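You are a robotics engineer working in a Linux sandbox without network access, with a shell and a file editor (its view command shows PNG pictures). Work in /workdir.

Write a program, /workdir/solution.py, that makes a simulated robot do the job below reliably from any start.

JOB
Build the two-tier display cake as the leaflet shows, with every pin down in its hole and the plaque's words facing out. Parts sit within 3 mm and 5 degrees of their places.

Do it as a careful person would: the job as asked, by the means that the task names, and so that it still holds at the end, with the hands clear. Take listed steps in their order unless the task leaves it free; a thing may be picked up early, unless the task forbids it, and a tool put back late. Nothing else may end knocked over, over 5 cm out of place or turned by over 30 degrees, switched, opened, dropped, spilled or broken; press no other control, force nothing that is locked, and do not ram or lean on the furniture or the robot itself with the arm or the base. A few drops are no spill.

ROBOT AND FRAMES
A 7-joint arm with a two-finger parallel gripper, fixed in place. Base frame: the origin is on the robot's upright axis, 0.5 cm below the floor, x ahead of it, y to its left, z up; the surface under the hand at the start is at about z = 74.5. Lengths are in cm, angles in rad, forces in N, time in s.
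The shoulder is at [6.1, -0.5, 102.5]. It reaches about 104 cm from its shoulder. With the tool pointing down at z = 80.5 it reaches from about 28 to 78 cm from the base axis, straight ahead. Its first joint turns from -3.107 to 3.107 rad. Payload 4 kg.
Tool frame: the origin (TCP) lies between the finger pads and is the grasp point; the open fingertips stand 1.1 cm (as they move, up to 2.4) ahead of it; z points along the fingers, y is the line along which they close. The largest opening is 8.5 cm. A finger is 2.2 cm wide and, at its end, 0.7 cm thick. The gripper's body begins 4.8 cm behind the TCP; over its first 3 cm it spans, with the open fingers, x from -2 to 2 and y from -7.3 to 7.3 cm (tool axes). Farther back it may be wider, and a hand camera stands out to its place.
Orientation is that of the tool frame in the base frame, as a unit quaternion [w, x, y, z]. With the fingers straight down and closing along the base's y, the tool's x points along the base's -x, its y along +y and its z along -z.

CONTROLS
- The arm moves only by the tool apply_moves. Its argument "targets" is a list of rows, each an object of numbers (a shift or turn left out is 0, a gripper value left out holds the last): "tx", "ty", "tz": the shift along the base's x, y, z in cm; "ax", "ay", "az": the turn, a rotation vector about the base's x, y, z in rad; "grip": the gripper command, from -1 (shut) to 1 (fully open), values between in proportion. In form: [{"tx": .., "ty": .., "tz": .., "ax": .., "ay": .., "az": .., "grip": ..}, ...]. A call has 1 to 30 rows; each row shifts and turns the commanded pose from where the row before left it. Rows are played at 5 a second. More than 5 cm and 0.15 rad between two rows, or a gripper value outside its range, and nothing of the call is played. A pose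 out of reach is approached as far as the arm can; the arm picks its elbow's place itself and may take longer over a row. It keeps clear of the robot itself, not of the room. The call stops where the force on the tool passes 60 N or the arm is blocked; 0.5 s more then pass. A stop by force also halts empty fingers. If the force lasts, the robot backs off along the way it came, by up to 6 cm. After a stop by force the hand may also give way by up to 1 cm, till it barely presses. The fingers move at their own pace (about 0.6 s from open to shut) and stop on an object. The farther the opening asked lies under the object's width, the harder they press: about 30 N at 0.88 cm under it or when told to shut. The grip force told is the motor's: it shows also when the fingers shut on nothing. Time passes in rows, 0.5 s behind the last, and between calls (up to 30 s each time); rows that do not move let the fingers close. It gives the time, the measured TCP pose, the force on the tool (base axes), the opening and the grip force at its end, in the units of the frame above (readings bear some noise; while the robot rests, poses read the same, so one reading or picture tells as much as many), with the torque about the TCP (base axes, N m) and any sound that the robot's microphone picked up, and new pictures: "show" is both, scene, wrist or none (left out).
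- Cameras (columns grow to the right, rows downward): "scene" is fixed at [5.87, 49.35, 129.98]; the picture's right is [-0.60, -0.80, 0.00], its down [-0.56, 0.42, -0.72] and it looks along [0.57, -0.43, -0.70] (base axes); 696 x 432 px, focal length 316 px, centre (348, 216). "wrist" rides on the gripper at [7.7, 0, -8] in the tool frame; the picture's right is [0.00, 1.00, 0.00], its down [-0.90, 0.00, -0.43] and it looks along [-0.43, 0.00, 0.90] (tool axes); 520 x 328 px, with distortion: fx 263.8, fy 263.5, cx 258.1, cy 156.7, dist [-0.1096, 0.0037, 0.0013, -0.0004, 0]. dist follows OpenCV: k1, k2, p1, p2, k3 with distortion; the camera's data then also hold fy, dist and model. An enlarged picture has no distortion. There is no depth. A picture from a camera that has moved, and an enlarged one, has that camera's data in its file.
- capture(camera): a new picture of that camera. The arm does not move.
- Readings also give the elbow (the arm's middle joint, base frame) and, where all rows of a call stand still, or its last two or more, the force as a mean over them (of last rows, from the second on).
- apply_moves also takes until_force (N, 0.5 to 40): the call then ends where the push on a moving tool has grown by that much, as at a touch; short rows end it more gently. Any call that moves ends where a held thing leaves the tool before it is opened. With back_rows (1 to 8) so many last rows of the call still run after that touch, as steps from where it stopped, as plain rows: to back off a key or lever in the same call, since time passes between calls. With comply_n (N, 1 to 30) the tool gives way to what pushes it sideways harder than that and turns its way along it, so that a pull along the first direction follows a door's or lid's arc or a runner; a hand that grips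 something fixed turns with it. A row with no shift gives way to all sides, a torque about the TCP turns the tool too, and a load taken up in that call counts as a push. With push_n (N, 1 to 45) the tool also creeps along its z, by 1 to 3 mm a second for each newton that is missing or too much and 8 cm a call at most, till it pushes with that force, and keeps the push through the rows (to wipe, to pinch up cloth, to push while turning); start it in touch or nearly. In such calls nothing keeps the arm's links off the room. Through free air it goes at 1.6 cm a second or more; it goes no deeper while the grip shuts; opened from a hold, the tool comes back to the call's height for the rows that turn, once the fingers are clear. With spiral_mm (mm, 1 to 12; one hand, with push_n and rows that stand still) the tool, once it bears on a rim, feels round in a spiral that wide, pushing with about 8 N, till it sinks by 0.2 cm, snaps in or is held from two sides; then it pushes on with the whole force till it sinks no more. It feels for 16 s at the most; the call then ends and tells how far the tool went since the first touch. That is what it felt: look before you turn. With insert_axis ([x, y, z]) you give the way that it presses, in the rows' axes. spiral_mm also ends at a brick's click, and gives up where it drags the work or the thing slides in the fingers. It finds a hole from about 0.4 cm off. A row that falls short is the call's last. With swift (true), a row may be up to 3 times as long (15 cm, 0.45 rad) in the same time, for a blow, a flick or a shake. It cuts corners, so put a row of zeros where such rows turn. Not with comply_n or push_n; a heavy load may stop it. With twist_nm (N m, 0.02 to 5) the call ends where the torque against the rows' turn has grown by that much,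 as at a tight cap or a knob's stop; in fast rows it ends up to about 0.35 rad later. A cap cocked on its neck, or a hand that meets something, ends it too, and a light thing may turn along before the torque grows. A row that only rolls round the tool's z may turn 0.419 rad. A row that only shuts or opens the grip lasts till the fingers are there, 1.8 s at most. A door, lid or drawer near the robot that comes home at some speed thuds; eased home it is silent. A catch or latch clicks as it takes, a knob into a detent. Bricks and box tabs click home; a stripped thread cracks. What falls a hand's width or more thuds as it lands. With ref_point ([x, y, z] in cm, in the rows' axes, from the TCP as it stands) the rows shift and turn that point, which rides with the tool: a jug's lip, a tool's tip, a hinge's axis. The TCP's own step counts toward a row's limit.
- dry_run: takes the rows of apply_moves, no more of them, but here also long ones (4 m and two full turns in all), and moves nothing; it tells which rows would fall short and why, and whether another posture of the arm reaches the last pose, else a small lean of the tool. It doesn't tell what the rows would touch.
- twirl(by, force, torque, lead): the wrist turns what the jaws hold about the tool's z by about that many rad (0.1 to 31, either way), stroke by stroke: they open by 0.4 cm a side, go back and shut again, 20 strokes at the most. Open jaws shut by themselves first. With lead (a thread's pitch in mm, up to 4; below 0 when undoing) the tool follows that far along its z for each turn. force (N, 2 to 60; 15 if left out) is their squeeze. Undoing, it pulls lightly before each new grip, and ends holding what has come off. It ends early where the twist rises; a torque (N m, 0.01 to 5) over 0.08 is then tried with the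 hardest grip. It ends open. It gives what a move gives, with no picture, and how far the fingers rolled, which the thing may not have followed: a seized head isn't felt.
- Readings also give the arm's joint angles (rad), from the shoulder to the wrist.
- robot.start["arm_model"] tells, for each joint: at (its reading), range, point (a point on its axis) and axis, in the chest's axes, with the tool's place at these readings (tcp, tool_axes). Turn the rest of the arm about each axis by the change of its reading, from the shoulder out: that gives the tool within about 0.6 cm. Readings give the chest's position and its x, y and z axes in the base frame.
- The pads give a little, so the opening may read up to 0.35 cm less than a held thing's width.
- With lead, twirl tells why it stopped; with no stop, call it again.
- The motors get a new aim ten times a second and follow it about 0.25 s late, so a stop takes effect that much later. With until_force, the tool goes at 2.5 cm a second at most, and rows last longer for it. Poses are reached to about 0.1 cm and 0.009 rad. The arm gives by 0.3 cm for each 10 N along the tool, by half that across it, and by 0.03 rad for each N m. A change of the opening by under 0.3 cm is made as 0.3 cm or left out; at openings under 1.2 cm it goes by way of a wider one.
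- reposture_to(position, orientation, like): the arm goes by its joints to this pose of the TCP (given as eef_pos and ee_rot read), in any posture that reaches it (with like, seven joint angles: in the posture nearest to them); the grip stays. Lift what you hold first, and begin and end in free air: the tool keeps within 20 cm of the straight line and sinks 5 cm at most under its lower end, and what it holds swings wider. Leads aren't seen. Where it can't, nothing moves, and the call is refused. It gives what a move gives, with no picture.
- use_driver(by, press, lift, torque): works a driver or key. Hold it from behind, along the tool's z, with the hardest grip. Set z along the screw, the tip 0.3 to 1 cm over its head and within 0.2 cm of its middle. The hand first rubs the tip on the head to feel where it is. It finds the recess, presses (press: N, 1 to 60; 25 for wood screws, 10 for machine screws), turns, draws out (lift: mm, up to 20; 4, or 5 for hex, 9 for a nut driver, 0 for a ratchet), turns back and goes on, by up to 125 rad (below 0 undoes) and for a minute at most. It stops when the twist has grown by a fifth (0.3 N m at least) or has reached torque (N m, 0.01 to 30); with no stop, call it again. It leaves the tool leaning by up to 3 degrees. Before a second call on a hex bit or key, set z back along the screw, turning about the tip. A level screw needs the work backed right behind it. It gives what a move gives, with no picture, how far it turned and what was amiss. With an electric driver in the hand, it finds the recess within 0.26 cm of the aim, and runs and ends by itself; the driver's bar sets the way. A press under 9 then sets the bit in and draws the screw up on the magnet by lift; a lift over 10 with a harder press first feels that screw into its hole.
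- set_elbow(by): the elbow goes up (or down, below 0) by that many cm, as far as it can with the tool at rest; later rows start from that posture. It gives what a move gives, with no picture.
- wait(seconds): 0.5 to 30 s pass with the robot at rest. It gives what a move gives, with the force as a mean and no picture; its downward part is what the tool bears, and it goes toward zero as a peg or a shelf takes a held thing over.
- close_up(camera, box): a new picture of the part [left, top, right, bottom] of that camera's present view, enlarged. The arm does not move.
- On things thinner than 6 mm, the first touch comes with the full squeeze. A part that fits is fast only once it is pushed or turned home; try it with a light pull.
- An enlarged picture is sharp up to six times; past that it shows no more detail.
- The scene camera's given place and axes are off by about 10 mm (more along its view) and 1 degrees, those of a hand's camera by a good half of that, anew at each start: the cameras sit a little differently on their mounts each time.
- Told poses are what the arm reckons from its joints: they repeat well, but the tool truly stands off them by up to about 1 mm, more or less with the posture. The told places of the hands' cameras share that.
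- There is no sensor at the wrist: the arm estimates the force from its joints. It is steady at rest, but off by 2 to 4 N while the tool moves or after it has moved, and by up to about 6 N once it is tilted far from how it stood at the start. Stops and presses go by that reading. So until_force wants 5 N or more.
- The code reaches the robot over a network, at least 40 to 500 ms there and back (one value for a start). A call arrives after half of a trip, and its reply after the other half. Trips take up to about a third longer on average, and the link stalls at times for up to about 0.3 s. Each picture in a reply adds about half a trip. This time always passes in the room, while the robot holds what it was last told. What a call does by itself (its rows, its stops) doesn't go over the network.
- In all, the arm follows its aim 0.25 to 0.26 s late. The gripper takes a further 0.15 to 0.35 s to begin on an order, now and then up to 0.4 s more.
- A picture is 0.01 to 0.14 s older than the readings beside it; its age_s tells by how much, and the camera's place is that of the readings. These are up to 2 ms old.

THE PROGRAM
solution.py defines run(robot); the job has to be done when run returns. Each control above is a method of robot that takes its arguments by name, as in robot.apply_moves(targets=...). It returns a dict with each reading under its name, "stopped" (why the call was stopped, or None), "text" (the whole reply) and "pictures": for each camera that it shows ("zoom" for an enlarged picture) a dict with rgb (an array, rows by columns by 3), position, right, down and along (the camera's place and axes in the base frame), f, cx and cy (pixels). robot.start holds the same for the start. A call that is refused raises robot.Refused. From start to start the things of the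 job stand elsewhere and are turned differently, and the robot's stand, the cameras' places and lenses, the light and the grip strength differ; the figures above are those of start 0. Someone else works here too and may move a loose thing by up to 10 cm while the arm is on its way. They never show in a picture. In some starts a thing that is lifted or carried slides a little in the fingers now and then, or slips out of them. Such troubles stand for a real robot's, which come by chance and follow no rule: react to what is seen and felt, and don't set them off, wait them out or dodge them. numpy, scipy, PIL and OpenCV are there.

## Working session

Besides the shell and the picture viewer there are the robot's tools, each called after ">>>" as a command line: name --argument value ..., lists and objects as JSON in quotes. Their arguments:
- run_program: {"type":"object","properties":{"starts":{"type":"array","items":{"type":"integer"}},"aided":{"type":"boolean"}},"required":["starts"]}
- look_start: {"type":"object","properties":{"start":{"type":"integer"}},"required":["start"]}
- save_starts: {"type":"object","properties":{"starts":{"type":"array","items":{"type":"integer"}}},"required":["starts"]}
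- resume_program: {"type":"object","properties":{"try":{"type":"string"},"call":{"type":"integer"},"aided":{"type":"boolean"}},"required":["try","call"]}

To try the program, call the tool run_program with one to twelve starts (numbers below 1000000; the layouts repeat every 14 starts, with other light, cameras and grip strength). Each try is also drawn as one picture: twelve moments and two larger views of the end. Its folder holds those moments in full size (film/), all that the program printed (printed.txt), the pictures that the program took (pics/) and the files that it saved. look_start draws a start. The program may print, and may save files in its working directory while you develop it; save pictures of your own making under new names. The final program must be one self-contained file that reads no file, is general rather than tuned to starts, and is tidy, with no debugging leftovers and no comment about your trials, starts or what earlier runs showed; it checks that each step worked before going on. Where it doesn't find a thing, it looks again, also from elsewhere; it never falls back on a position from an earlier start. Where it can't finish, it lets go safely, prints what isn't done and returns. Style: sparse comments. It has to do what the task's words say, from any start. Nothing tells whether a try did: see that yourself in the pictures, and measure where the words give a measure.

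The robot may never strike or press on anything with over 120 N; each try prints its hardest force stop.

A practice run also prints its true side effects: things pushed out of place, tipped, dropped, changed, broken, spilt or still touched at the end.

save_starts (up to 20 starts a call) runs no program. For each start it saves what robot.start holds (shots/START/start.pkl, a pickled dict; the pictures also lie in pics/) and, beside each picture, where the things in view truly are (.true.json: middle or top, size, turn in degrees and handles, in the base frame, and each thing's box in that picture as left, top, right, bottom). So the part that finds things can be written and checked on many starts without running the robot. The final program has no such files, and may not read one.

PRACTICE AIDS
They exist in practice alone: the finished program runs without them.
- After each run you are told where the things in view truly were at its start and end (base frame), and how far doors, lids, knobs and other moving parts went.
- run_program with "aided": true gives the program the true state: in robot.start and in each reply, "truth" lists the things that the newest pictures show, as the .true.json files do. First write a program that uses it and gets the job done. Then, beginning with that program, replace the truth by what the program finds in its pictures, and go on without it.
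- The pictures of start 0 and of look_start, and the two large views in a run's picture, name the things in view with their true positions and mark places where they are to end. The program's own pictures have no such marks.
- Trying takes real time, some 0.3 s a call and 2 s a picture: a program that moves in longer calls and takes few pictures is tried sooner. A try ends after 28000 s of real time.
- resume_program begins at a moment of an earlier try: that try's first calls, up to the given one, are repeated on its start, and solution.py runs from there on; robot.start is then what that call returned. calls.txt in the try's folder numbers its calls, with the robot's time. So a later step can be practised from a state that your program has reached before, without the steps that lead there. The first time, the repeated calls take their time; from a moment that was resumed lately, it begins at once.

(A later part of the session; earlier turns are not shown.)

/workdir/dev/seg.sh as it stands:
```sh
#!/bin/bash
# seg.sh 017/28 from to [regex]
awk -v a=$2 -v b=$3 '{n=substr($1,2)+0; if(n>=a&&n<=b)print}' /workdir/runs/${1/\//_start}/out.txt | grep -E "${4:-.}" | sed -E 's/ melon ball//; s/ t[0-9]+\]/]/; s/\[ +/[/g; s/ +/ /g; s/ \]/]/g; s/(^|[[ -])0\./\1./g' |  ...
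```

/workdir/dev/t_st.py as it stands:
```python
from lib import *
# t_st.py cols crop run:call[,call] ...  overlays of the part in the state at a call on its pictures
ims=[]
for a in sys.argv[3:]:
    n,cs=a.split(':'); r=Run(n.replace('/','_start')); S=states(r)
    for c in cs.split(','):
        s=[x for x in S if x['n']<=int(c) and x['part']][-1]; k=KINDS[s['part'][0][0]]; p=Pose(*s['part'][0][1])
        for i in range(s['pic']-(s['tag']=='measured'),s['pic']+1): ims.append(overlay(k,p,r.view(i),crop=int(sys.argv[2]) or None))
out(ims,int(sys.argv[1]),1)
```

>>> run_program --starts '[29,31,34,35,36,37,38,39,40,41]' --aided true

```text
start 29: the program ran to its end; ended at 1237 s after 639 calls; force stops 0; side effects: none; picture: runs/021_start29/film.png
truly, at the start (base frame, cm): large display cake middle [45.1, -36.4, 77.8], turned -126.0 degrees; wax strawberry middle [49.8, 5.4, 75.2], turned -42.0 degrees; green melon ball middle [70.4, 0.2, 75.4], turned -31.0 degrees; orange melon ball middle [59.0, -32.4, 74.9], turned 113.0 degrees; wax strawberry middle [81.8, -12.3, 75.2], turned -89.0 degrees; green melon ball middle [48.1, -6.4, 74.9], turned 58.0 degrees; orange melon ball middle [20.5, -33.1, 74.9], turned 179.0 degrees; wax strawberry middle [49.7, -21.1, 75.2], turned 17.0 degrees; green melon ball middle [41.8, 0.7, 75.7], turned 49.0 degrees; orange melon ball middle [69.5, -6.9, 75.7], turned -173.0 degrees; cake pillar middle [7.9, -63.8, 74.9], turned 122.0 degrees; cake pillar middle [15.2, -73.9, 77.0], turned 106.0 degrees; cake pillar middle [8.5, -67.3, 77.0], turned 60.0 degrees; small display cake middle [47.1, -65.8, 78.8], turned -98.0 degrees; birthday candle middle [26.1, -46.8, 78.4], turned 50.0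 degrees; birthday plaque middle [25.7, -67.5, 77.2], turned -151.0 degrees
truly, at the end (base frame, cm): large display cake middle [45.1, -36.4, 77.8], turned -126.0 degrees; wax strawberry middle [44.4, -43.5, 82.5], turned -27.0 degrees; orange melon ball middle [40.0, -41.3, 82.2], turned -172.0 degrees; wax strawberry middle [51.5, -33.5, 82.5], turned -132.0 degrees; green melon ball middle [38.0, -36.9, 82.2], turned 94.0 degrees; wax strawberry middle [39.3, -32.3, 82.5], turned 147.0 degrees; green melon ball middle [48.2, -30.0, 82.2], turned -60.0 degrees; orange melon ball middle [43.4, -29.5, 82.2], turned -105.0 degrees; cake pillar middle [45.5, -32.8, 83.4], turned 19.0 degrees; cake pillar middle [48.0, -38.5, 83.4], turned 95.0 degrees; cake pillar middle [41.8, -37.9, 83.4], turned 89.0 degrees; small display cake middle [62.5, -42.9, 77.8], turned 85.0 degrees; birthday candle middle [23.1, -50.2, 78.4], turned 20.0 degrees; birthday candle middle [20.2, -53.8, 78.4], turned 50.0 degrees; birthday plaque middle [36.3, -30.1, 77.2], turned -126.0 degrees; wax fruit stand middle [57.6, -12.2, 75.0], turned -126.0 degrees
[580 p194 t1110] SETBACK the large cake was not found again
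[612 p206 t1181] SETBACK the large cake was not found again
[638 p218 t1232] SETBACK the large cake was not found again
[639 p218 t1237] END 15 real 1020 cpu 82

start 31: the program ran to its end; ended at 1266 s after 661 calls; force stops 0; side effects: none; picture: runs/021_start31/film.png
truly, at the start (base frame, cm): large display cake middle [63.3, 17.7, 78.9], turned -87.0 degrees; wax strawberry middle [69.6, 56.8, 76.3], turned -2.0 degrees; green melon ball middle [64.4, 36.3, 76.8], turned 151.0 degrees; orange melon ball middle [65.5, 41.3, 76.0], turned -64.0 degrees; wax strawberry middle [40.2, 26.3, 76.3], turned 78.0 degrees; green melon ball middle [32.1, 49.3, 76.0], turned 152.0 degrees; orange melon ball middle [50.7, 22.5, 76.0], turned 119.0 degrees; wax strawberry middle [40.0, 4.4, 76.3], turned 54.0 degrees; green melon ball middle [28.7, 51.4, 76.2], turned -99.0 degrees; orange melon ball middle [66.9, 30.2, 76.5], turned -127.0 degrees; cake pillar middle [47.9, -0.9, 78.1], turned 17.0 degrees; cake pillar middle [45.3, -11.7, 78.1], turned 15.0 degrees; cake pillar middle [73.7, 0.8, 78.1], turned -157.0 degrees; small display cake middle [84.5, -0.2, 79.9], turned -87.0 degrees; birthday candle middle [59.9, -24.6, 79.5], turned 112.0 degrees; birthday candle middle [57.4, -5.8, 79.5], turned 112.0 degrees
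truly, at the end (base frame, cm): large display cake middle [63.3, 17.7, 78.9], turned -86.0 degrees; green melon ball middle [70.1, 15.7, 83.3], turned -46.0 degrees; orange melon ball middle [62.4, 10.7, 83.3], turned 131.0 degrees; wax strawberry middle [66.4, 24.0, 83.6], turned 69.0 degrees; green melon ball middle [61.6, 24.6, 83.3], turned 129.0 degrees; wax strawberry middle [56.2, 17.3, 83.6], turned 5.0 degrees; green melon ball middle [58.1, 12.8, 83.3], turned 19.0 degrees; orange melon ball middle [57.6, 21.9, 83.3], turned 42.0 degrees; cake pillar middle [66.9, 17.9, 84.5], turned 142.0 degrees; cake pillar middle [61.7, 14.5, 84.5], turned 19.0 degrees; cake pillar middle [61.3, 20.7, 84.5], turned 133.0 degrees; small display cake middle [63.3, 17.7, 91.6], turned -86.0 degrees; birthday candle middle [60.0, 19.4, 94.9], turned 62.0 degrees; birthday candle middle [63.1, 21.4, 94.9], turned -128.0 degrees; birthday candle middle [66.7, 16.1, 94.9], turned 177.0 degrees; birthday candle middle [63.6, 14.0, 94.9], turned -76.0 degrees
[661 p215 t1266] END 20 real 1099 cpu 78

start 34: the program ran to its end; ended at 2259 s after 1131 calls; force stops 0; side effects: none; picture: runs/021_start34/film.png
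truly, at the start (base frame, cm): large display cake middle [45.7, 52.4, 78.8], turned 125.0 degrees; wax strawberry middle [41.8, 71.2, 76.2], turned -77.0 degrees; green melon ball middle [25.6, 48.5, 75.9], turned -36.0 degrees; orange melon ball middle [14.5, 55.7, 76.6], turned -108.0 degrees; wax strawberry middle [19.7, 83.4, 76.2], turned -168.0 degrees; green melon ball middle [11.9, 55.4, 76.6], turned -179.0 degrees; orange melon ball middle [12.1, 52.9, 76.1], turned 122.0 degrees; wax strawberry middle [27.5, 84.5, 76.2], turned 5.0 degrees; green melon ball middle [5.9, 73.5, 76.6], turned 30.0 degrees; orange melon ball middle [32.2, 49.4, 76.6], turned -24.0 degrees; cake pillar middle [31.5, 28.4, 78.0], turned 171.0 degrees; cake pillar middle [28.8, 33.1, 78.0], turned 72.0 degrees; cake pillar middle [63.8, 14.8, 78.0], turned 126.0 degrees; small display cake middle [58.7, 35.2, 79.8], turned -125.0 degrees; birthday candle middle [48.9, 11.0, 79.4], turned 128.0 degrees; birthday candle middle [41.3, 28.3, 79.4], turned 128.0 degrees
truly, at the end (base frame, cm): large display cake middle [45.7, 52.4, 78.8], turned 125.0 degrees; wax strawberry middle [39.3, 55.4, 83.5], turned 5.0 degrees; green melon ball middle [47.6, 59.2, 83.2], turned 126.0 degrees; orange melon ball middle [41.7, 46.6, 83.2], turned -89.0 degrees; wax strawberry middle [46.4, 45.3, 83.5], turned -7.0 degrees; green melon ball middle [50.7, 47.4, 83.2], turned 126.0 degrees; green melon ball middle [38.8, 50.6, 83.2], turned 143.0 degrees; orange melon ball middle [42.8, 58.9, 83.2], turned 2.0 degrees; cake pillar middle [42.8, 50.4, 84.4], turned -23.0 degrees; small display cake middle [45.8, 52.4, 91.5], turned 5.0 degrees; birthday candle middle [43.7, 55.4, 94.8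], turned 132.0 degrees; birthday candle middle [49.5, 52.7, 94.8], turned -140.0 degrees; birthday candle middle [42.1, 52.1, 94.8], turned 172.0 degrees; birthday candle middle [44.2, 49.0, 94.8], turned -69.0 degrees; birthday candle middle [47.9, 49.4, 94.8], turned -10.0 degrees; birthday candle middle [47.4, 55.7, 94.8], turned 24.0 degrees
[184 p64 t377] SETBACK a strawberry does not go into its seat
[1131 p357 t2259] END 20 real 1794 cpu 121

start 35: the program ran to its end; ended at 357 s after 176 calls; force stops 0; side effects: none; picture: runs/021_start35/film.png
truly, at the start (base frame, cm): large display cake middle [47.2, 55.4, 77.7], turned -131.0 degrees; wax strawberry middle [22.4, 52.9, 75.2], turned -141.0 degrees; green melon ball middle [9.0, 58.4, 75.8], turned 17.0 degrees; orange melon ball middle [36.3, 45.3, 74.9], turned -35.0 degrees; wax strawberry middle [40.8, 39.5, 75.1], turned -139.0 degrees; green melon ball middle [24.5, 81.6, 75.6], turned -130.0 degrees; orange melon ball middle [19.6, 49.6, 74.9], turned -126.0 degrees; wax strawberry middle [13.4, 83.0, 75.1], turned -98.0 degrees; green melon ball middle [13.4, 72.7, 74.8], turned 105.0 degrees; orange melon ball middle [30.9, 78.9, 74.8], turned 167.0 degrees; cake pillar middle [64.4, 9.8, 77.0], turned -94.0 degrees; cake pillar middle [38.8, 29.0, 77.0], turned -80.0 degrees; cake pillar middle [71.9, 16.9, 77.0], turned 120.0 degrees; small display cake middle [67.5, 41.2, 78.8], turned -9.0 degrees; birthday candle middle [61.1, 18.6, 78.3], turned 140.0 degrees; birthday candle middle [49.9, 34.0, 78.3], turned 140.0 degrees
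truly, at the end (base frame, cm): large display cake middle [47.2, 55.4, 77.7], turned -131.0 degrees; wax strawberry middle [22.4, 52.9, 75.2], turned -141.0 degrees; green melon ball middle [9.0, 58.4, 75.8], turned 17.0 degrees; orange melon ball middle [36.3, 45.3, 74.9], turned -35.0 degrees; wax strawberry middle [40.8, 39.5, 75.1], turned -139.0 degrees; green melon ball middle [24.5, 81.6, 75.6], turned -130.0 degrees; orange melon ball middle [19.6, 49.6, 74.9], turned -126.0 degrees; wax strawberry middle [13.4, 83.0, 75.1], turned -98.0 degrees; green melon ball middle [13.4, 72.7, 74.8], turned 105.0 degrees; orange melon ball middle [30.9, 78.9, 74.8], turned 167.0 degrees; cake pillar middle [64.4, 9.8, 77.0], turned -94.0 degrees; cake pillar middle [38.8, 29.0, 77.0], turned -80.0 degrees; cake pillar middle [71.9, 16.9, 77.0], turned 120.0 degrees; small display cake middle [67.5, 41.2, 78.8], turned -9.0 degrees; birthday candle middle [61.1, 18.6, 78.3], turned 140.0 degrees; birthday candle middle [49.9, 34.0, 78.3], turned 140.0 degrees
[59 p26 t121] SETBACK a plaque cannot be seated as it is held
[114 p47 t226] SETBACK a plaque cannot be seated as it is held
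[169 p68 t339] SETBACK a plaque cannot be seated as it is held
[176 p68 t356] END 0 real 358 cpu 75

start 36: the program ran to its end; ended at 1894 s after 786 calls; force stops 0; side effects: none; picture: runs/021_start36/film.png
truly, at the start (base frame, cm): large display cake middle [47.6, 39.8, 77.0], turned -38.0 degrees; wax strawberry middle [11.4, 64.6, 74.4], turned 74.0 degrees; green melon ball middle [39.7, 67.8, 74.1], turned -25.0 degrees; orange melon ball middle [21.8, 39.6, 74.1], turned -140.0 degrees; wax strawberry middle [29.1, 68.6, 74.4], turned 80.0 degrees; green melon ball middle [22.8, 75.4, 74.1], turned 114.0 degrees; orange melon ball middle [9.3, 62.0, 74.9], turned -75.0 degrees; wax strawberry middle [25.4, 28.6, 74.4], turned -121.0 degrees; green melon ball middle [43.3, 25.4, 74.9], turned -65.0 degrees; orange melon ball middle [7.4, 48.7, 74.1], turned -78.0 degrees; cake pillar middle [58.9, 20.3, 76.2], turned -143.0 degrees; cake pillar middle [41.2, 15.0, 76.2], turned -94.0 degrees; cake pillar middle [54.3, 23.8, 76.2], turned 179.0 degrees; small display cake middle [71.5, 30.6, 78.0], turned -28.0 degrees; birthday candle middle [64.3, 0.0, 77.6], turned 138.0 degrees; birthday candle middle [53.8, 15.8, 77.6], turned 138.0 degrees
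truly, at the end (base frame, cm): large display cake middle [47.7, 39.7, 77.0], turned -37.0 degrees; wax strawberry middle [54.7, 38.9, 81.7], turned 111.0 degrees; green melon ball middle [48.1, 32.7, 81.4], turned -121.0 degrees; orange melon ball middle [40.7, 38.1, 81.4], turned -84.0 degrees; wax strawberry middle [43.4, 34.1, 81.7], turned -51.0 degrees; green melon ball middle [53.6, 43.6, 81.4], turned 147.0 degrees; orange melon ball middle [52.6, 34.5, 81.4], turned 20.0 degrees; wax strawberry middle [44.9, 46.2, 81.7], turned 91.0 degrees; green melon ball middle [41.3, 42.9, 81.4], turned 111.0 degrees; orange melon ball middle [49.8, 46.5, 81.4], turned 53.0 degrees; cake pillar middle [49.1, 36.5, 82.6], turned 147.0 degrees; cake pillar middle [49.9, 42.6, 82.6], turned 14.0 degrees; small display cake middle [47.7, 39.7, 89.7], turned -157.0 degrees; birthday candle middle [47.3, 36.0, 93.0], turned 176.0 degrees; birthday candle middle [50.7, 37.5, 93.0], turned 146.0 degrees; birthday candle middle [44.8, 41.9, 93.0], turned 15.0 degrees
[399 p131 t990] SETBACK the fingers missed a orange melon ball
[786 p261 t1893] END 20 real 1435 cpu 92

start 37: the program ran to its end; ended at 890 s after 452 calls; force stops 0; side effects: none; picture: runs/021_start37/film.png
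truly, at the start (base frame, cm): large display cake middle [53.2, 15.9, 78.6], turned -87.0 degrees; wax strawberry middle [68.6, 41.5, 76.1], turned -160.0 degrees; green melon ball middle [43.1, 54.7, 76.2], turned 80.0 degrees; orange melon ball middle [40.5, 33.0, 75.7], turned 106.0 degrees; wax strawberry middle [28.6, 36.9, 76.0], turned 102.0 degrees; green melon ball middle [42.1, 51.9, 76.5], turned -168.0 degrees; orange melon ball middle [35.6, 27.7, 75.7], turned 61.0 degrees; wax strawberry middle [35.1, 47.2, 76.1], turned -171.0 degrees; green melon ball middle [34.5, 33.0, 75.8], turned -122.0 degrees; orange melon ball middle [65.6, 36.5, 76.0], turned -84.0 degrees; cake pillar middle [32.3, -6.3, 77.8], turned 76.0 degrees; cake pillar middle [38.0, 5.9, 77.8], turned 128.0 degrees; cake pillar middle [31.8, 14.0, 77.8], turned -164.0 degrees; small display cake middle [64.3, -7.2, 79.6], turned 34.0 degrees; birthday candle middle [39.6, -23.6, 79.2], turned 91.0 degrees; birthday candle middle [44.1, -5.1, 79.2], turned 91.0 degrees
truly, at the end (base frame, cm): large display cake middle [53.2, 15.9, 78.6], turned -87.0 degrees; green melon ball middle [60.0, 13.9, 83.1], turned 48.0 degrees; orange melon ball middle [39.7, 33.0, 75.7], turned 119.0 degrees; wax strawberry middle [56.4, 22.3, 83.4], turned -71.0 degrees; orange melon ball middle [59.7, 18.7, 83.1], turned 0.0 degrees; orange melon ball middle [65.6, 36.5, 76.0], turned -84.0 degrees; cake pillar middle [32.3, -6.3, 77.8], turned 76.0 degrees; cake pillar middle [38.0, 5.9, 77.8], turned 128.0 degrees; cake pillar middle [31.8, 14.0, 77.8], turned -164.0 degrees; small display cake middle [69.0, -3.3, 79.6], turned 34.0 degrees; birthday candle middle [44.1, -5.1, 79.2], turned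 91.0 degrees; birthday plaque middle [42.5, 15.3, 78.1], turned -87.0 degrees; wax fruit stand middle [47.7, 42.8, 75.8], turned -87.0 degrees; mandarin middle [44.0, 90.0, 76.7], turned 93.0 degrees
[354 p116 t709] SETBACK the fingers missed a orange melon ball
[402 p136 t796] SETBACK the fingers missed a orange melon ball
[451 p156 t887] SETBACK the fingers missed a orange melon ball
[452 p156 t890] END 8 real 716 cpu 85

start 38: the program ran to its end; ended at 1671 s after 885 calls; force stops 0; side effects: none; picture: runs/021_start38/film.png
truly, at the start (base frame, cm): large display cake middle [64.1, 20.8, 78.5], turned -98.0 degrees; wax strawberry middle [38.4, 22.9, 75.9], turned 169.0 degrees; green melon ball middle [55.0, 36.2, 75.6], turned -15.0 degrees; orange melon ball middle [69.9, 41.8, 76.3], turned -5.0 degrees; wax strawberry middle [43.0, 44.5, 75.9], turned -180.0 degrees; green melon ball middle [52.2, 64.4, 76.3], turned 45.0 degrees; orange melon ball middle [44.9, 33.5, 75.6], turned -64.0 degrees; wax strawberry middle [46.7, 21.0, 75.9], turned 163.0 degrees; green melon ball middle [77.5, 52.0, 75.8], turned -84.0 degrees; orange melon ball middle [57.1, 34.9, 76.3], turned -13.0 degrees; cake pillar middle [42.8, 18.5, 77.7], turned -113.0 degrees; cake pillar middle [51.4, -28.9, 77.7], turned 35.0 degrees; cake pillar middle [47.4, 7.4, 77.7], turned -44.0 degrees; small display cake middle [68.0, -3.2, 79.5], turned 114.0 degrees; birthday candle middle [44.1, -16.4, 79.1], turned 86.0 degrees; birthday candle middle [49.9, 1.7, 79.1], turned 86.0 degrees
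truly, at the end (base frame, cm): large display cake middle [64.1, 20.7, 78.5], turned -98.0 degrees; wax strawberry middle [68.4, 26.2, 83.2], turned -38.0 degrees; green melon ball middle [58.0, 16.8, 82.9], turned 136.0 degrees; orange melon ball middle [59.3, 25.9, 82.9], turned -97.0 degrees; wax strawberry middle [57.1, 21.6, 83.2], turned 49.0 degrees; green melon ball middle [63.9, 27.8, 82.9], turned -14.0 degrees; orange melon ball middle [61.9, 13.9, 82.9], turned -16.0 degrees; wax strawberry middle [66.8, 14.1, 83.2], turned 17.0 degrees; green melon ball middle [70.4, 17.3, 82.9], turned 172.0 degrees; orange melon ball middle [71.0, 22.1, 82.9], turned 174.0 degrees; cake pillar middle [61.8, 17.8, 84.1], turned -114.0 degrees; cake pillar middle [67.6, 20.2, 84.1], turned 22.0 degrees; cake pillar middle [62.7, 24.0, 84.1], turned 41.0 degrees; small display cake middle [64.0, 20.7, 91.2], turned 22.0 degrees; birthday candle middle [66.9, 18.3, 94.5], turned 4.0 degrees; birthday candle middle [61.1, 22.9, 94.5], turned -134.0 degrees
[256 p86 t490] SETBACK the fingers missed a green melon ball
[303 p106 t576] SETBACK the fingers missed a green melon ball
[675 p227 t1286] SETBACK a small cake does not go into its seat
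[885 p297 t1671] END 20 real 1327 cpu 114

start 39: the program ran to its end; ended at 814 s after 369 calls; force stops 0; side effects: none; picture: runs/021_start39/film.png
truly, at the start (base frame, cm): large display cake middle [48.8, 34.9, 77.7], turned 14.0 degrees; wax strawberry middle [37.5, 70.3, 75.1], turned 179.0 degrees; green melon ball middle [64.2, 52.2, 74.9], turned -126.0 degrees; orange melon ball middle [51.0, 65.2, 74.9], turned 44.0 degrees; wax strawberry middle [34.0, 44.7, 75.2], turned 152.0 degrees; green melon ball middle [62.0, 65.1, 75.6], turned -143.0 degrees; orange melon ball middle [46.2, 48.4, 75.3], turned 38.0 degrees; wax strawberry middle [29.8, 59.7, 75.1], turned -78.0 degrees; green melon ball middle [32.8, 34.9, 74.9], turned 148.0 degrees; orange melon ball middle [27.9, 57.4, 75.4], turned -46.0 degrees; cake pillar middle [56.5, -7.8, 76.9], turned 111.0 degrees; cake pillar middle [63.7, -9.0, 76.9], turned 125.0 degrees; cake pillar middle [34.3, 19.6, 76.9], turned -154.0 degrees; small display cake middle [61.6, 14.5, 78.7], turned -24.0 degrees; birthday candle middle [43.2, -5.7, 78.3], turned 103.0 degrees; birthday candle middle [43.5, 13.3, 78.3], turned 103.0 degrees
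truly, at the end (base frame, cm): large display cake middle [48.8, 34.9, 77.7], turned 14.0 degrees; wax strawberry middle [50.5, 28.0, 82.5], turned 45.0 degrees; green melon ball middle [65.1, 51.6, 74.8], turned -117.0 degrees; orange melon ball middle [51.0, 65.2, 74.9], turned 44.0 degrees; wax strawberry middle [53.9, 39.8, 82.5], turned 43.0 degrees; green melon ball middle [62.0, 65.1, 75.6], turned -143.0 degrees; orange melon ball middle [46.2, 48.4, 75.3], turned 38.0 degrees; wax strawberry middle [42.0, 36.9, 82.5], turned -153.0 degrees; green melon ball middle [49.6, 41.9, 82.2], turned 149.0 degrees; orange melon ball middle [28.7, 57.3, 75.4], turned -39.0 degrees; cake pillar middle [56.5, -7.8, 76.9], turned 111.0 degrees; cake pillar middle [63.7, -9.0, 76.9], turned 125.0 degrees; cake pillar middle [34.3, 19.6, 76.9], turned -154.0 degrees; small display cake middle [61.6, 14.5, 78.7], turned -24.0 degrees; birthday candle middle [43.2, -5.7, 78.3], turned 103.0 degrees; birthday candle middle [43.5, 13.3, 78.3], turned 103.0 degrees
[274 p90 t615] SETBACK the fingers missed a green melon ball
[321 p110 t712] SETBACK the fingers missed a green melon ball
[368 p130 t810] SETBACK the fingers missed a green melon ball
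[369 p130 t814] END 5 real 599 cpu 77

start 40: the program ran to its end; ended at 1514 s after 718 calls; force stops 0; side effects: none; picture: runs/021_start40/film.png
truly, at the start (base frame, cm): large display cake middle [42.6, 42.2, 77.9], turned -53.0 degrees; wax strawberry middle [19.9, 77.2, 75.3], turned -79.0 degrees; green melon ball middle [38.1, 75.1, 75.0], turned -43.0 degrees; orange melon ball middle [36.8, 55.4, 75.0], turned -164.0 degrees; wax strawberry middle [20.4, 45.5, 75.3], turned 97.0 degrees; green melon ball middle [16.4, 46.3, 75.5], turned 28.0 degrees; orange melon ball middle [0.6, 58.9, 75.0], turned -160.0 degrees; wax strawberry middle [43.6, 72.0, 75.3], turned -34.0 degrees; green melon ball middle [28.4, 41.3, 75.8], turned -61.0 degrees; orange melon ball middle [31.4, 71.2, 75.0], turned 154.0 degrees; cake pillar middle [16.5, 44.3, 77.1], turned -21.0 degrees; cake pillar middle [54.5, 24.7, 77.1], turned -60.0 degrees; cake pillar middle [42.3, 23.2, 77.1], turned -100.0 degrees; small display cake middle [67.1, 45.4, 78.9], turned -123.0 degrees; birthday candle middle [51.0, -2.0, 78.5], turned 124.0 degrees; birthday candle middle [44.7, 15.8, 78.5], turned 124.0 degrees
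truly, at the end (base frame, cm): large display cake middle [42.6, 42.2, 77.9], turned -53.0 degrees; wax strawberry middle [36.9, 37.9, 82.6], turned 96.0 degrees; green melon ball middle [49.4, 44.3, 82.3], turned 93.0 degrees; orange melon ball middle [45.8, 35.9, 82.3], turned 14.0 degrees; wax strawberry middle [41.8, 49.2, 82.6], turned -32.0 degrees; green melon ball middle [41.0, 35.3, 82.3], turned -4.0 degrees; orange melon ball middle [46.5, 48.1, 82.3], turned -67.0 degrees; wax strawberry middle [49.1, 39.4, 82.6], turned -89.0 degrees; green melon ball middle [37.4, 47.0, 82.3], turned 82.0 degrees; orange melon ball middle [35.5, 42.5, 82.3], turned 143.0 degrees; cake pillar middle [43.1, 38.6, 83.5], turned -178.0 degrees; cake pillar middle [39.3, 43.6, 83.5], turned 5.0 degrees; cake pillar middle [38.1, 40.7, 82.8], turned 23.0 degrees; small display cake middle [67.1, 45.4, 78.9], turned -123.0 degrees; birthday candle middle [66.4, -3.8, 78.5], turned 144.0 degrees; birthday candle middle [54.4, 10.8, 78.5], turned 144.0 degrees
[574 p184 t1228] SETBACK a pillar is not where it was seen
[633 p209 t1343] SETBACK a pillar cannot be gripped where it lies
[672 p227 t1418] SETBACK a pillar cannot be gripped where it lies
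[716 p247 t1505] SETBACK a pillar is not where it was seen
[718 p247 t1514] END 12 real 1108 cpu 102

start 41: the program ran to its end; ended at 848 s after 422 calls; force stops 0; side effects: none; picture: runs/021_start41/film.png
truly, at the start (base frame, cm): large display cake middle [52.9, 21.7, 77.6], turned -78.0 degrees; wax strawberry middle [32.9, 56.6, 75.0], turned -107.0 degrees; green melon ball middle [30.8, 59.6, 75.2], turned 10.0 degrees; orange melon ball middle [60.1, 38.8, 75.5], turned 73.0 degrees; wax strawberry middle [35.5, 43.1, 75.0], turned 89.0 degrees; green melon ball middle [34.7, 66.0, 74.7], turned 156.0 degrees; orange melon ball middle [49.4, 35.1, 75.2], turned -177.0 degrees; wax strawberry middle [30.8, 24.4, 75.0], turned 21.0 degrees; green melon ball middle [69.8, 43.3, 74.7], turned -174.0 degrees; orange melon ball middle [28.9, 44.9, 74.7], turned 57.0 degrees; cake pillar middle [37.5, 9.2, 76.8], turned -93.0 degrees; cake pillar middle [42.2, -30.5, 76.8], turned 9.0 degrees; cake pillar middle [36.4, -1.5, 76.8], turned 61.0 degrees; small display cake middle [64.3, -1.2, 78.6], turned -163.0 degrees; birthday candle middle [49.4, -16.7, 78.2], turned 112.0 degrees; birthday candle middle [46.7, 2.1, 78.2], turned 112.0 degrees
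truly, at the end (base frame, cm): large display cake middle [52.9, 21.7, 77.6], turned -78.0 degrees; wax strawberry middle [57.7, 16.4, 82.3], turned 4.0 degrees; green melon ball middle [50.3, 28.3, 82.0], turned -11.0 degrees; orange melon ball middle [60.1, 38.8, 75.5], turned 73.0 degrees; wax strawberry middle [55.1, 28.4, 82.3], turned 83.0 degrees; green melon ball middle [48.6, 16.1, 82.0], turned -94.0 degrees; orange melon ball middle [49.4, 35.1, 75.2], turned -177.0 degrees; wax strawberry middle [46.0, 20.2, 82.3], turned -123.0 degrees; green melon ball middle [70.1, 44.1, 74.7], turned 179.0 degrees; orange melon ball middle [28.9, 44.9, 74.7], turned 57.0 degrees; cake pillar middle [37.5, 9.2, 76.8], turned -93.0 degrees; cake pillar middle [42.2, -30.5, 76.8], turned 9.0 degrees; cake pillar middle [36.4, -1.5, 76.8], turned 61.0 degrees; small display cake middle [64.3, -1.2, 78.6], turned -163.0 degrees; birthday candle middle [49.4, -16.7, 78.2], turned 112.0 degrees; birthday candle middle [46.7, 2.1, 78.2], turned 112.0 degrees
[332 p109 t671] SETBACK the fingers missed a green melon ball
[381 p129 t770] SETBACK the fingers missed a green melon ball
[421 p148 t843] SETBACK a green melon ball cannot be gripped where it lies
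[422 p148 t848] END 6 real 654 cpu 85
```

```bash
cd /workdir; for s in 36 37 38 39 41; do grep -B4 'fingers missed' runs/021_start$s/out.txt | grep -E 'plan|gripped|measured' | sed -E "s/^/$s /; s/ melon ball//; s/ t[0-9]+\]/]/; s/\[ +/[/g; s/ +/ /g; s/0\././g" | cut -c1-120; done; echo; grep -h -A2 -E 'plan.*skew -?(58|72|88|70)' runs/02[1]*/out.txt runs/01[78]*/out.txt | grep -E 'plan|gripped' | sed -E 's/.*(lean.*skew -?[0-9]+ gc [0-9.]+).*/\1/; s/.*(gripped [0-9.]+ [0-9.]+).*/\1/' | paste - - 
```

```text
36 [391 p130] measured orange [21.41 39.97 74.39] tilt 61.0 <true [.03 -.05 -.02] tilt 60> 3
36 [391 p130] plan cost 5.69 lean 6 gamma -20 skew -58 gc 1.55 room 1.3 HOP [4.26 58.62 73.81] tilt 6.0
36 [397 p131] gripped 2.6 3.5 [.08 -.05 -.3 ]
37 [346 p115] measured orange [41.12 32.83 75.83] tilt 61.7 <true [-.15 -.04 .13] tilt 61> 3
37 [346 p115] plan cost 5.68 lean 6 gamma -20 skew 58 gc 1.55 room 1.3 HOP [32.88 41.7 75.33] tilt 6.0
37 [352 p116] gripped 2.6 3.5 [.12 .08 -.4 ]
37 [394 p135] plan cost 5.74 lean 6 gamma -20 skew 58 gc 1.55 room 1.3 HOP [36.02 6.6 75.33] tilt 6.0
37 [400 p136] STOP stopped in row 3: the held thing left the tool; the commanded pose is now the measured one [4.61, 33.
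37 [400 p136] gripped 2.6 3.5 [.1 .06 -.41]
37 [443 p155] measured orange [4.69 33.02 75.89] tilt 62.1 <true [-.2 -.03 .07] tilt 61> 3
37 [443 p155] plan cost 5.65 lean 6 gamma -20 skew 58 gc 1.55 room 1.3 HOP [32.13 4.45 75.33] tilt 6.0
37 [449 p156] gripped 2.72 3.5 [-.01 .05 -.32]
38 [248 p85] plan cost 7.45 lean 6 gamma -20 skew 58 gc 2.08 room .6 HOP [58.16 -13.11 75.43] tilt 6.0
38 [254 p86] gripped 2.59 3.5 [-.03 -.05 -.17]
38 [295 p105] plan cost 7.10 lean 6 gamma 20 skew -58 gc 2.08 room .6 HOP [45.09 43.77 75.43] tilt 6.0
38 [301 p106] gripped 2.59 3.5 [-.01 -.06 -.15]
39 [266 p89] measured green [63.98 52.74 75.07] tilt 61.3 <true [-. -.11 .09] tilt 60> 3
39 [266 p89] plan cost 5.89 lean 26 gamma -0 skew -58 gc 1.72 room 1.3 HOP [23.82 69.12 74.47] tilt 6.0
39 [272 p90] gripped 2.64 3.5 [.04 .01 -.03]
39 [313 p109] measured green [64.19 52.39 74.99] tilt 6.8 <true [-.04 -.08 .08] tilt 61> 3
39 [313 p109] plan cost 6.54 lean 26 gamma -0 skew -58 gc 2.08 room 1.3 HOP [3.05 42.39 74.47] tilt 6.0
39 [319 p110] gripped 2.64 3.5 [.15 -.04 -.19]
39 [360 p129] measured green [64.55 52.26 74.95] tilt 62.0 <true [-.03 -.07 .11] tilt 61> 3
39 [360 p129] plan cost 6.79 lean 26 gamma -0 skew -58 gc 2.08 room 1.3 HOP [3.05 42.39 74.47] tilt 6.0
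39 [366 p130] gripped 2.64 3.5 [.22 -.01 -.22]
41 [324 p108] measured green [69.92 42.76 74.94] tilt 55.9 <true [-.19 .09 .07] tilt 60> 3
41 [324 p108] plan cost 6.67 lean 25 gamma -0 skew -58 gc 1.72 room 1.3 HOP [33.6 5.05 74.27] tilt 6.0
41 [330 p109] gripped 2.66 3.5 [-.12 .16 -.28]
41 [372 p128] measured green [7.22 43.25 74.93] tilt 61.9 <true [-.2 .08 .03] tilt 61> 3
41 [372 p128] plan cost 7.55 lean 14 gamma -0 skew -58 gc 2.08 room 1.3 HOP [4.89 64.24 74.27] tilt 6.0
41 [379 p129] gripped 2.59 3.5 [-.15 -.02 -.38]

lean 34 gamma 160 skew -72 gc 2.33	gripped 4.36 4.3
lean 14 gamma -140 skew -72 gc 1.97	gripped 3.8 3.7
lean 6 gamma -20 skew -58 gc 1.55	gripped 2.6 3.5
lean 6 gamma -20 skew 58 gc 1.55	gripped 2.6 3.5
lean 6 gamma -20 skew 58 gc 1.55	lean 6 gamma -20 skew 58 gc 1.55
gripped 2.72 3.5	lean 6 gamma -20 skew 58 gc 2.08
gripped 2.59 3.5	lean 6 gamma 20 skew -58 gc 2.08
gripped 2.59 3.5	lean 26 gamma -0 skew -58 gc 1.72
gripped 2.64 3.5	lean 26 gamma -0 skew -58 gc 2.08
gripped 2.64 3.5	lean 26 gamma -0 skew -58 gc 2.08
gripped 2.64 3.5	lean 25 gamma -0 skew -58 gc 1.72
gripped 2.66 3.5	lean 14 gamma -0 skew -58 gc 2.08
gripped 2.59 3.5	lean 44 gamma 150 skew -70 gc 2.29
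gripped 4.36 4.3	lean 44 gamma 150 skew -70 gc 2.29
gripped 4.36 4.3	lean 30 gamma 150 skew 70 gc 2.29
gripped 4.32 4.3	
```

```bash
cd /workdir && dev/seg.sh 021/35 50 66; dev/seg.sh 021/36 45 72;  dev/seg.sh 021/34 45 72 'plan|felt|press|seated'; dev/seg.sh 021/29 500 585 | grep -v elbow | cut -c1-150; python3 dev/t_st.py 4 300 021/35:59 021/36:58,62,72
```

```text
[50 p24] measured plaque [73.28 25.16 77.67] tilt .1 3
[50 p24] plan cost 2.21 lean 16 gamma 15 skew 5 gc .09 room 1.3 seat [10.8 . -5.6]
[52 p24] set_elbow [.66 .91 .29 1.09 -.04 1.01 -2.31]
[55 p25] last look [-.05 -.03 .05]
[57 p25] gripped 7.33 7.2 [. .01 -.06]
[59 p26] in hand plaque [73.31 25.27 81.6] tilt 2.9 [.02 -. .09] [2.23 -.03 -.69]
[59 p26] SETBACK a plaque cannot be seated as it is held
[62 p26] felt [.03 -.03 -.17] True F[-.4 -.5 .2]
[48 p24] measured plaque [80.58 19.91 76.97] tilt .0 3
[48 p24] plan cost 3.17 lean 10 gamma -3 skew 10 gc .31 room 1.3 seat [10.8 . -5.6]
[52 p25] last look [-.06 -.03 .]
[54 p25] gripped 7.44 7.2 [-.01 .01 -.02]
[56 p26] in hand plaque [80.56 19.9 80.98] tilt 10.3 None None
[58 p27] in hand plaque [41.13 31.28 89.93] tilt .4 [.02 -.01 -.45] [-.5 . .05]
[59 p28] track 3 5 [-. -.01 .01] [. . .01]
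[61 p28] felt [-.09 .04 1.18] True F[1.8 -1.3 1.4]
[64 p29] in hand plaque [41.11 31.29 89.58] tilt .4 [.03 -.01 -.56] [-.83 .02 .03]
[65 p30] track 3 5 [-.01 -.02 .01] [. . .]
[67 p30] felt [.05 -.07 1.23] True F[1.9 -.8 1.7]
[70 p31] in hand plaque [40.99 31.18 89.47] tilt .6 [.03 -.01 -.57] [-1.51 .01 .09]
[71 p32] track 3 5 [. -.01 .] [. . .]
[51 p24] plan cost 2.35 lean 10 gamma 10 skew 0 gc .00 room 1.3 seat [10.8 . -5.6]
[67 p28] felt [.05 .08 .15] True F[-.2 -.6 .2]
[68 p28] press [.06 .03 .15] F[-.4 -1.2 6.2]
[71 p29] seated False plaque [54.63 58.58 78.6] tilt .0 None
[500 p164] in hand small cake [47.22 -65.85 83.74] tilt .1 <true [-.12 .05 .06] tilt 0> None None
[502 p165] in hand small cake [45.09 -36.46 98.31] tilt .1 <true [-.09 -.04 -.01] tilt 0> None None
[503 p166] track 2 2 [.05 -.01 -.06] [.03 .04]
[505 p166] felt [-.03 -.08 1.] True F[-.3 .2 -.1]
[508 p166] felt [.03 .02 .1] True F[.3 .8 .]
[509 p166] press [.04 .02 .09] F[-1. 2. 9.8]
[512 p167] seated True small cake [45.16 -36.44 91.32] tilt .0 <true [-.06 -.06 .18] tilt 0> [.07 -.01 .1]
[516 p169] measured candle [26.24 -46.73 79.35] tilt .3 <true [-.15 -.08 .] tilt 0> 2
[516 p169] plan cost .04 lean 10 gamma 10 skew 0 gc .00 room 1.3 seat [. 3.7 9.7]
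[520 p170] last look [.01 .06 -.]
[522 p170] gripped .81 .7 [.02 .05 .04]
[524 p171] in hand candle [26.32 -46.82 83.31] tilt .5 <true [-.13 .02 .04] tilt 0> [.02 .01 .1] [-.42 -.01 .07]
[527 p172] in hand candle [42.99 -39.46 101.35] tilt .1 <true [.01 .06 -.] tilt 0> [.01 .02 .07] [-.19 .02 .03]
[528 p173] track 5 5 [. -.03 .05] [.01 .02 .02 .04]
[530 p173] felt [-.07 -.06 .14] True F[-1.5 1.4 1.7]
[531 p173] press [-.06 -.08 .13] F[-2.8 .5 8.]
[534 p174] seated True candle [43.01 -39.47 94.53] tilt .0 <true [-.01 -.03 .22] tilt 1> [.02 -.04 .08]
[538 p176] measured candle [23.22 -50.33 79.34] tilt .3 <true [-.13 .04 .01] tilt 0> 2
[538 p176] plan cost .05 lean 10 gamma 10 skew 0 gc .00 room 1.3 seat [-. -3.7 9.7]
[542 p177] last look [.12 -.01 -.02]
[544 p177] gripped .81 .7 [-.04 .11 .04]
[546 p178] in hand candle [23.28 -50.19 83.36] tilt .8 <true [-12.59 -7.6 -4.01] tilt 0> [.01 .01 .04] [-.45 .03 .08]
[549 p179] in hand candle [47.26 -33.36 101.62] tilt .5 <true [.04 .06 -.07] tilt 0> [-.01 .02 -.05] [-.68 .03 .11]
[550 p180] track 6 6 [.04 -.02 .03] [.01 .01 .01 .01]
[552 p180] felt [.01 .02 .93] True F[-.9 .6 .3]
[555 p181] in hand candle [47.37 -33.41 101.61] tilt .6 <true [.02 .01 -.06] tilt 1> [-.01 .02 -.06] [-.29 .02 .05]
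[564 p186] track 2 24 [.43 .13 -1.12] [.06 .06]
[565 p186] SOUND heard: thud
[580 p194] track 3 24 [-.26 .06 -.88] [.02 .25 .8]
[580 p194] SETBACK the large cake was not found again
[584 p194] felt [-. .01 -.07] True F[-.3 1.7 -.7]
```

View /workdir/dev/a.png

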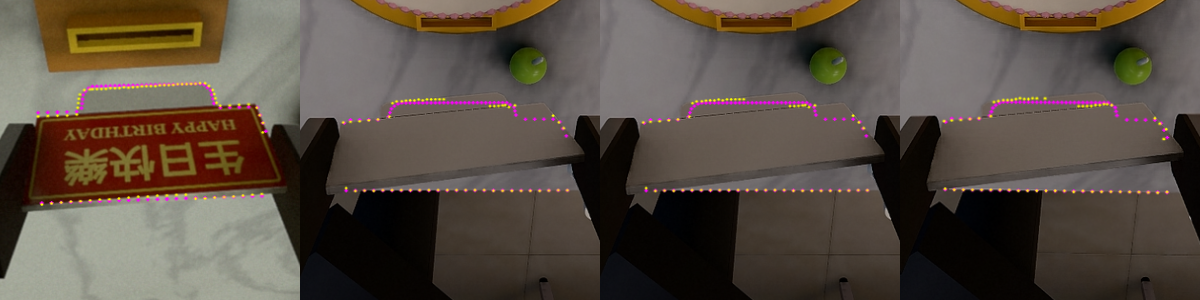

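```bash
cd /workdir && dev/seg.sh 021/34 72 90 'measured|seated|plan';  dev/seg.sh 021/34 135 250 'plan|felt|seated|in hand|SETB' | cut -c1-140 | head -22; echo; dev/seg.sh 021/38 610 750 'plan|felt|seated|in hand|SETB|measured|track|gripped' | cut -c1-140 | head -44; echo; dev/seg.sh 021/40 510 575 'plan|felt|seated|in hand|SETB|measured|press|grip|SOUND|STOP' | cut -c1-140
```

```text
[77 p32] measured plaque [54.54 58.41 78.79] tilt .1 3
[77 p32] plan cost 6.17 lean 8 gamma -7 skew 0 gc .00 room 1.3 HOP [68.07 21.75 77.15] tilt .1
[139 p50] plan cost 2.32 lean 57 gamma 55 skew 0 gc .35 room 1.3 seat [-3.55 6.15 .]
[147 p52] in hand strawberry [58.67 2.18 80.18] tilt 112.1 <true [.04 -.15 -.08] tilt 110> [-.06 -. .02] [-.63 .24 .9]
[150 p53] in hand strawberry [39.28 55.22 90.78] tilt .6 <true [.22 -.02 -.03] tilt 3> [-.03 -.01 .01] [-.33 .06 .47]
[153 p54] felt [-. .04 1.26] True F[.3 .2 -1.6]
[156 p55] in hand strawberry [39.27 55.29 90.9] tilt .6 <true [.23 .12 .05] tilt 2> [-.02 -.01 -.] [-.06 .06 .09]
[159 p56] felt [.02 .01 1.27] True F[.9 .1 -2.8]
[162 p57] in hand strawberry [39.37 55.32 90.88] tilt .2 <true [.13 .08 -.03] tilt 2> [-.03 -.01 .] [-.05 .08 .06]
[165 p58] felt [.03 .1 1.15] True F[1. .5 -3.4]
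[168 p59] in hand strawberry [39.41 55.38 90.83] tilt .5 <true [.19 .12 .02] tilt 2> [-.01 -.01 -.01] [-.1 .06 .14]
[171 p60] felt [-.04 -.05 1.26] True F[1.3 .8 -3.4]
[174 p61] in hand strawberry [39.41 55.43 90.83] tilt .1 <true [.19 .07 .02] tilt 2> [-.02 -.01 -.01] [-.07 .08 .1]
[177 p62] felt [.04 .08 1.29] True F[1.2 . -2.2]
[180 p63] in hand strawberry [39.38 55.3 90.86] tilt .2 <true [.22 .1 -.01] tilt 2> [-.02 -.01 -.01] [-.01 .08 .01]
[183 p64] felt [.02 -.04 1.22] True F[1.8 1.4 -3.]
[184 p64] SETBACK a strawberry does not go into its seat
[188 p64] felt [-.05 .02 -.14] True F[-1.7 -1.2 1.2]
[233 p83] plan cost 2.32 lean 57 gamma 55 skew 0 gc .21 room 1.3 seat [-3.55 6.15 .]
[241 p85] in hand strawberry [58.63 2.15 80.08] tilt 112.3 <true [-.03 -.12 -.07] tilt 110> [-.05 -.01 .01] [-.26 .2 .36]
[244 p86] in hand strawberry [39.25 55.33 90.87] tilt .5 <true [.14 .08 -.02] tilt 2> [-.03 -.01 .] [-.1 .06 .14]
[247 p87] felt [.05 .02 1.28] True F[1.2 1.6 -2.9]
[250 p88] in hand strawberry [39.38 55.34 90.9] tilt .3 <true [.12 .06 .05] tilt 2> [-.03 -.01 .01] [-.06 .08 .08]

[613 p207] gripped 1.93 2.0 [-. . -.06]
[615 p208] in hand pillar [51.42 -29.01 82.45] tilt 1.3 <true [-.11 .11 -.15] tilt 1> [-.01 -. -.05] [-1.32 -.02 .24]
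[617 p209] in hand pillar [67.63 19.92 91.87] tilt .7 <true [-.04 .18 -.07] tilt 1> [-.01 -.02 -.03] [-.87 -.02 .15]
[618 p210] track 11 11 [.12 .07 -.1] [.07 .07 .11 .13]
[620 p210] felt [.09 -.01 -.11] True F[-.8 .2 1.3]
[624 p211] seated True pillar [67.72 20.03 84.91] tilt .0 <true [-.12 .07 -.21] tilt 0> [. .04 -.15]
[629 p213] measured small cake [67.93 -3.4 80.61] tilt .9 <true [.08 .22 -.11] tilt 0> 2
[629 p213] plan cost .08 lean 14 gamma 15 skew 0 gc .00 room 1.3 seat [. . 5.]
[636 p214] gripped 3.43 3.5 [.03 -.06 -.1]
[638 p215] in hand small cake [68.05 -3.34 84.64] tilt 1.1 <true [-.04 .16 -.04] tilt 0> [-.03 -.04 .02] [.05 -.03 -.07]
[641 p216] in hand small cake [64.13 20.63 99.13] tilt .2 <true [.07 .06 -.13] tilt 1> None None
[642 p217] track 2 3 [-.2 -.05 -.01] [.01 .01]
[644 p217] felt [.03 .06 .44] False F[-2.3 -.3 -.5]
[647 p218] in hand small cake [64.03 20.51 99.17] tilt .7 <true [.06 -.11 .53] tilt 1> None None
[648 p219] track 4 5 [-.03 .15 -.13] [.02 .05 .1 .12]
[650 p219] felt [-.01 -.02 .29] False F[-2.1 -.3 -.2]
[653 p220] in hand small cake [63.92 20.73 99.07] tilt .5 <true [.08 .06 .53] tilt 1> None None
[654 p221] track 3 3 [.02 -.17 -.03] [.02 .02 .05]
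[656 p221] felt [.03 -.01 .41] False F[-1.7 -.4 1.2]
[659 p222] in hand small cake [64. 20.53 99.15] tilt .4 <true [-. -.13 .55] tilt 1> None None
[660 p223] track 5 5 [-.01 .17 -.14] [.07 .08 .09 .13]
[662 p223] felt [.07 .01 .3] False F[-.2 -1.2 -.7]
[665 p224] in hand small cake [63.95 20.75 99.08] tilt .4 <true [.05 .04 .52] tilt 1> None None
[666 p225] track 3 3 [-.01 -.17 -.04] [.02 .03 .06]
[668 p225] felt [.08 .06 .42] False F[-1. .2 .8]
[671 p226] in hand small cake [64.02 20.53 99.03] tilt .5 <true [-.02 -.03 .47] tilt 1> None None
[672 p227] track 4 5 [-. .18 -.09] [.03 .06 .11 .11]
[674 p227] felt [.03 .04 .28] False F[1. -.9 -1.6]
[675 p227] SETBACK a small cake does not go into its seat
[679 p227] felt [.05 -.03 -.73] False F[-1.4 -1. 2.3]
[681 p228] in hand small cake [67.99 -3.39 84.43] tilt 1.3 <true [.01 .11 -.13] tilt 0> [-.17 -.02 -.53] [.01 -.04 .04]
[685 p228] felt [-.03 -.12 -.2] True F[-.6 -1.5 -.4]
[695 p232] track 46 48 [-.1 -.01 -.21] [.15 .16 .16 .17]
[724 p246] measured small cake [57.79 -32.11 80.55] tilt .1 <true [.01 .11 -.05] tilt 0> 2
[724 p246] plan cost .08 lean 15 gamma 15 skew 0 gc .00 room 1.3 seat [. . 5.]
[731 p247] gripped 3.43 3.5 [-.03 .03 -.09]
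[733 p248] in hand small cake [57.76 -32.23 84.59] tilt .3 <true [.05 .14 -.09] tilt 0> [-.01 -.04 -.06] [-.04 .11 .08]
[735 p249] in hand small cake [64.05 20.72 98.93] tilt .3 <true [-.05 .08 -.03] tilt 1> None None
[736 p250] track 5 5 [.1 -.21 .01] [.06 .09 .1 .17]
[738 p250] felt [.02 .04 .99] True F[-2. 1. -.5]
[741 p250] felt [-.03 .09 .08] True F[-.4 .8 -.1]
[745 p251] seated True small cake [64.12 20.41 92.22] tilt .0 <true [-.02 .19 -.02] tilt 0> [-.03 .02 .06]
[749 p253] measured candle [44.22 -16.46 80.08] tilt .6 <true [-.12 .07 -.03] tilt 0> 2
[749 p253] plan cost .17 lean 20 gamma 20 skew 0 gc .00 room 1.3 seat [-3.2 1.85 9.7]

[512 p163] felt [-.01 -.06 .19] True F[1.4 -.3 1.9]
[513 p163] press [-.03 -.04 .17] F[-.9 -3.1 13.2]
[516 p164] seated True orange [35.85 42.57 82.94] tilt .0 <true [-.35 -.07 -.09] tilt 0> [-.11 -.02 -.11]
[520 p166] measured pillar [16.52 44.29 77.65] tilt .8 <true [-.02 -. .05] tilt 1> 2
[520 p166] plan cost .03 lean 9 gamma 10 skew 0 gc .00 room 1.3 seat [1.8 3.12 .]
[526 p167] gripped 1.95 2.0 [.02 .03 -.02]
[528 p168] in hand pillar [16.49 44.15 81.6] tilt .6 <true [.01 .14 .1] tilt 1> [.01 -.01 .06] [-. -.06 .]
[530 p169] in hand pillar [43.08 38.61 91.24] tilt .4 <true [.11 -.11 .06] tilt 1> [.01 .01 .07] [.32 -.08 -.05]
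[533 p170] felt [.04 .12 -.3] True F[.3 -.8 .4]
[534 p170] press [.04 .09 -.31] F[-1.1 -1.4 9.4]
[537 p171] seated True pillar [42.97 38.63 84.23] tilt .0 <true [.03 -.03 -.13] tilt 0> [-.05 .06 -.28]
[541 p173] measured pillar [42.23 22.87 77.16] tilt 1.0 <true [.06 .31 .54] tilt 0> 2
[541 p173] plan cost .03 lean 9 gamma 10 skew 0 gc .00 room 1.3 seat [1.8 -3.12 .]
[547 p174] gripped 1.95 2.0 [.08 .01 .01]
[549 p175] in hand pillar [42.26 22.77 81.1] tilt 1.1 <true [.04 .42 .6] tilt 1> [.02 -.02 .12] [-.22 -.02 .03]
[552 p176] in hand pillar [39.21 43.63 91.56] tilt .6 <true [.19 -.34 .34] tilt 2> [-.02 -. -.15] [.47 .04 -.08]
[555 p177] felt [.13 .11 .88] True F[.5 -.4 -.1]
[559 p178] in hand pillar [39.26 43.58 91.1] tilt .8 <true [-.36 .32 .6] tilt 1> [.02 .02 .1] [-.41 -.04 .07]
[562 p179] felt [.04 .05 .59] True F[.1 -.4 .7]
[563 p179] press [.06 .1 .58] F[-.5 -.1 9.3]
[566 p180] seated False pillar [39.32 43.6 84.25] tilt .0 <true [-1.22 -2.9 -.85] tilt 90> None
[574 p184] SETBACK a pillar is not where it was seen
```

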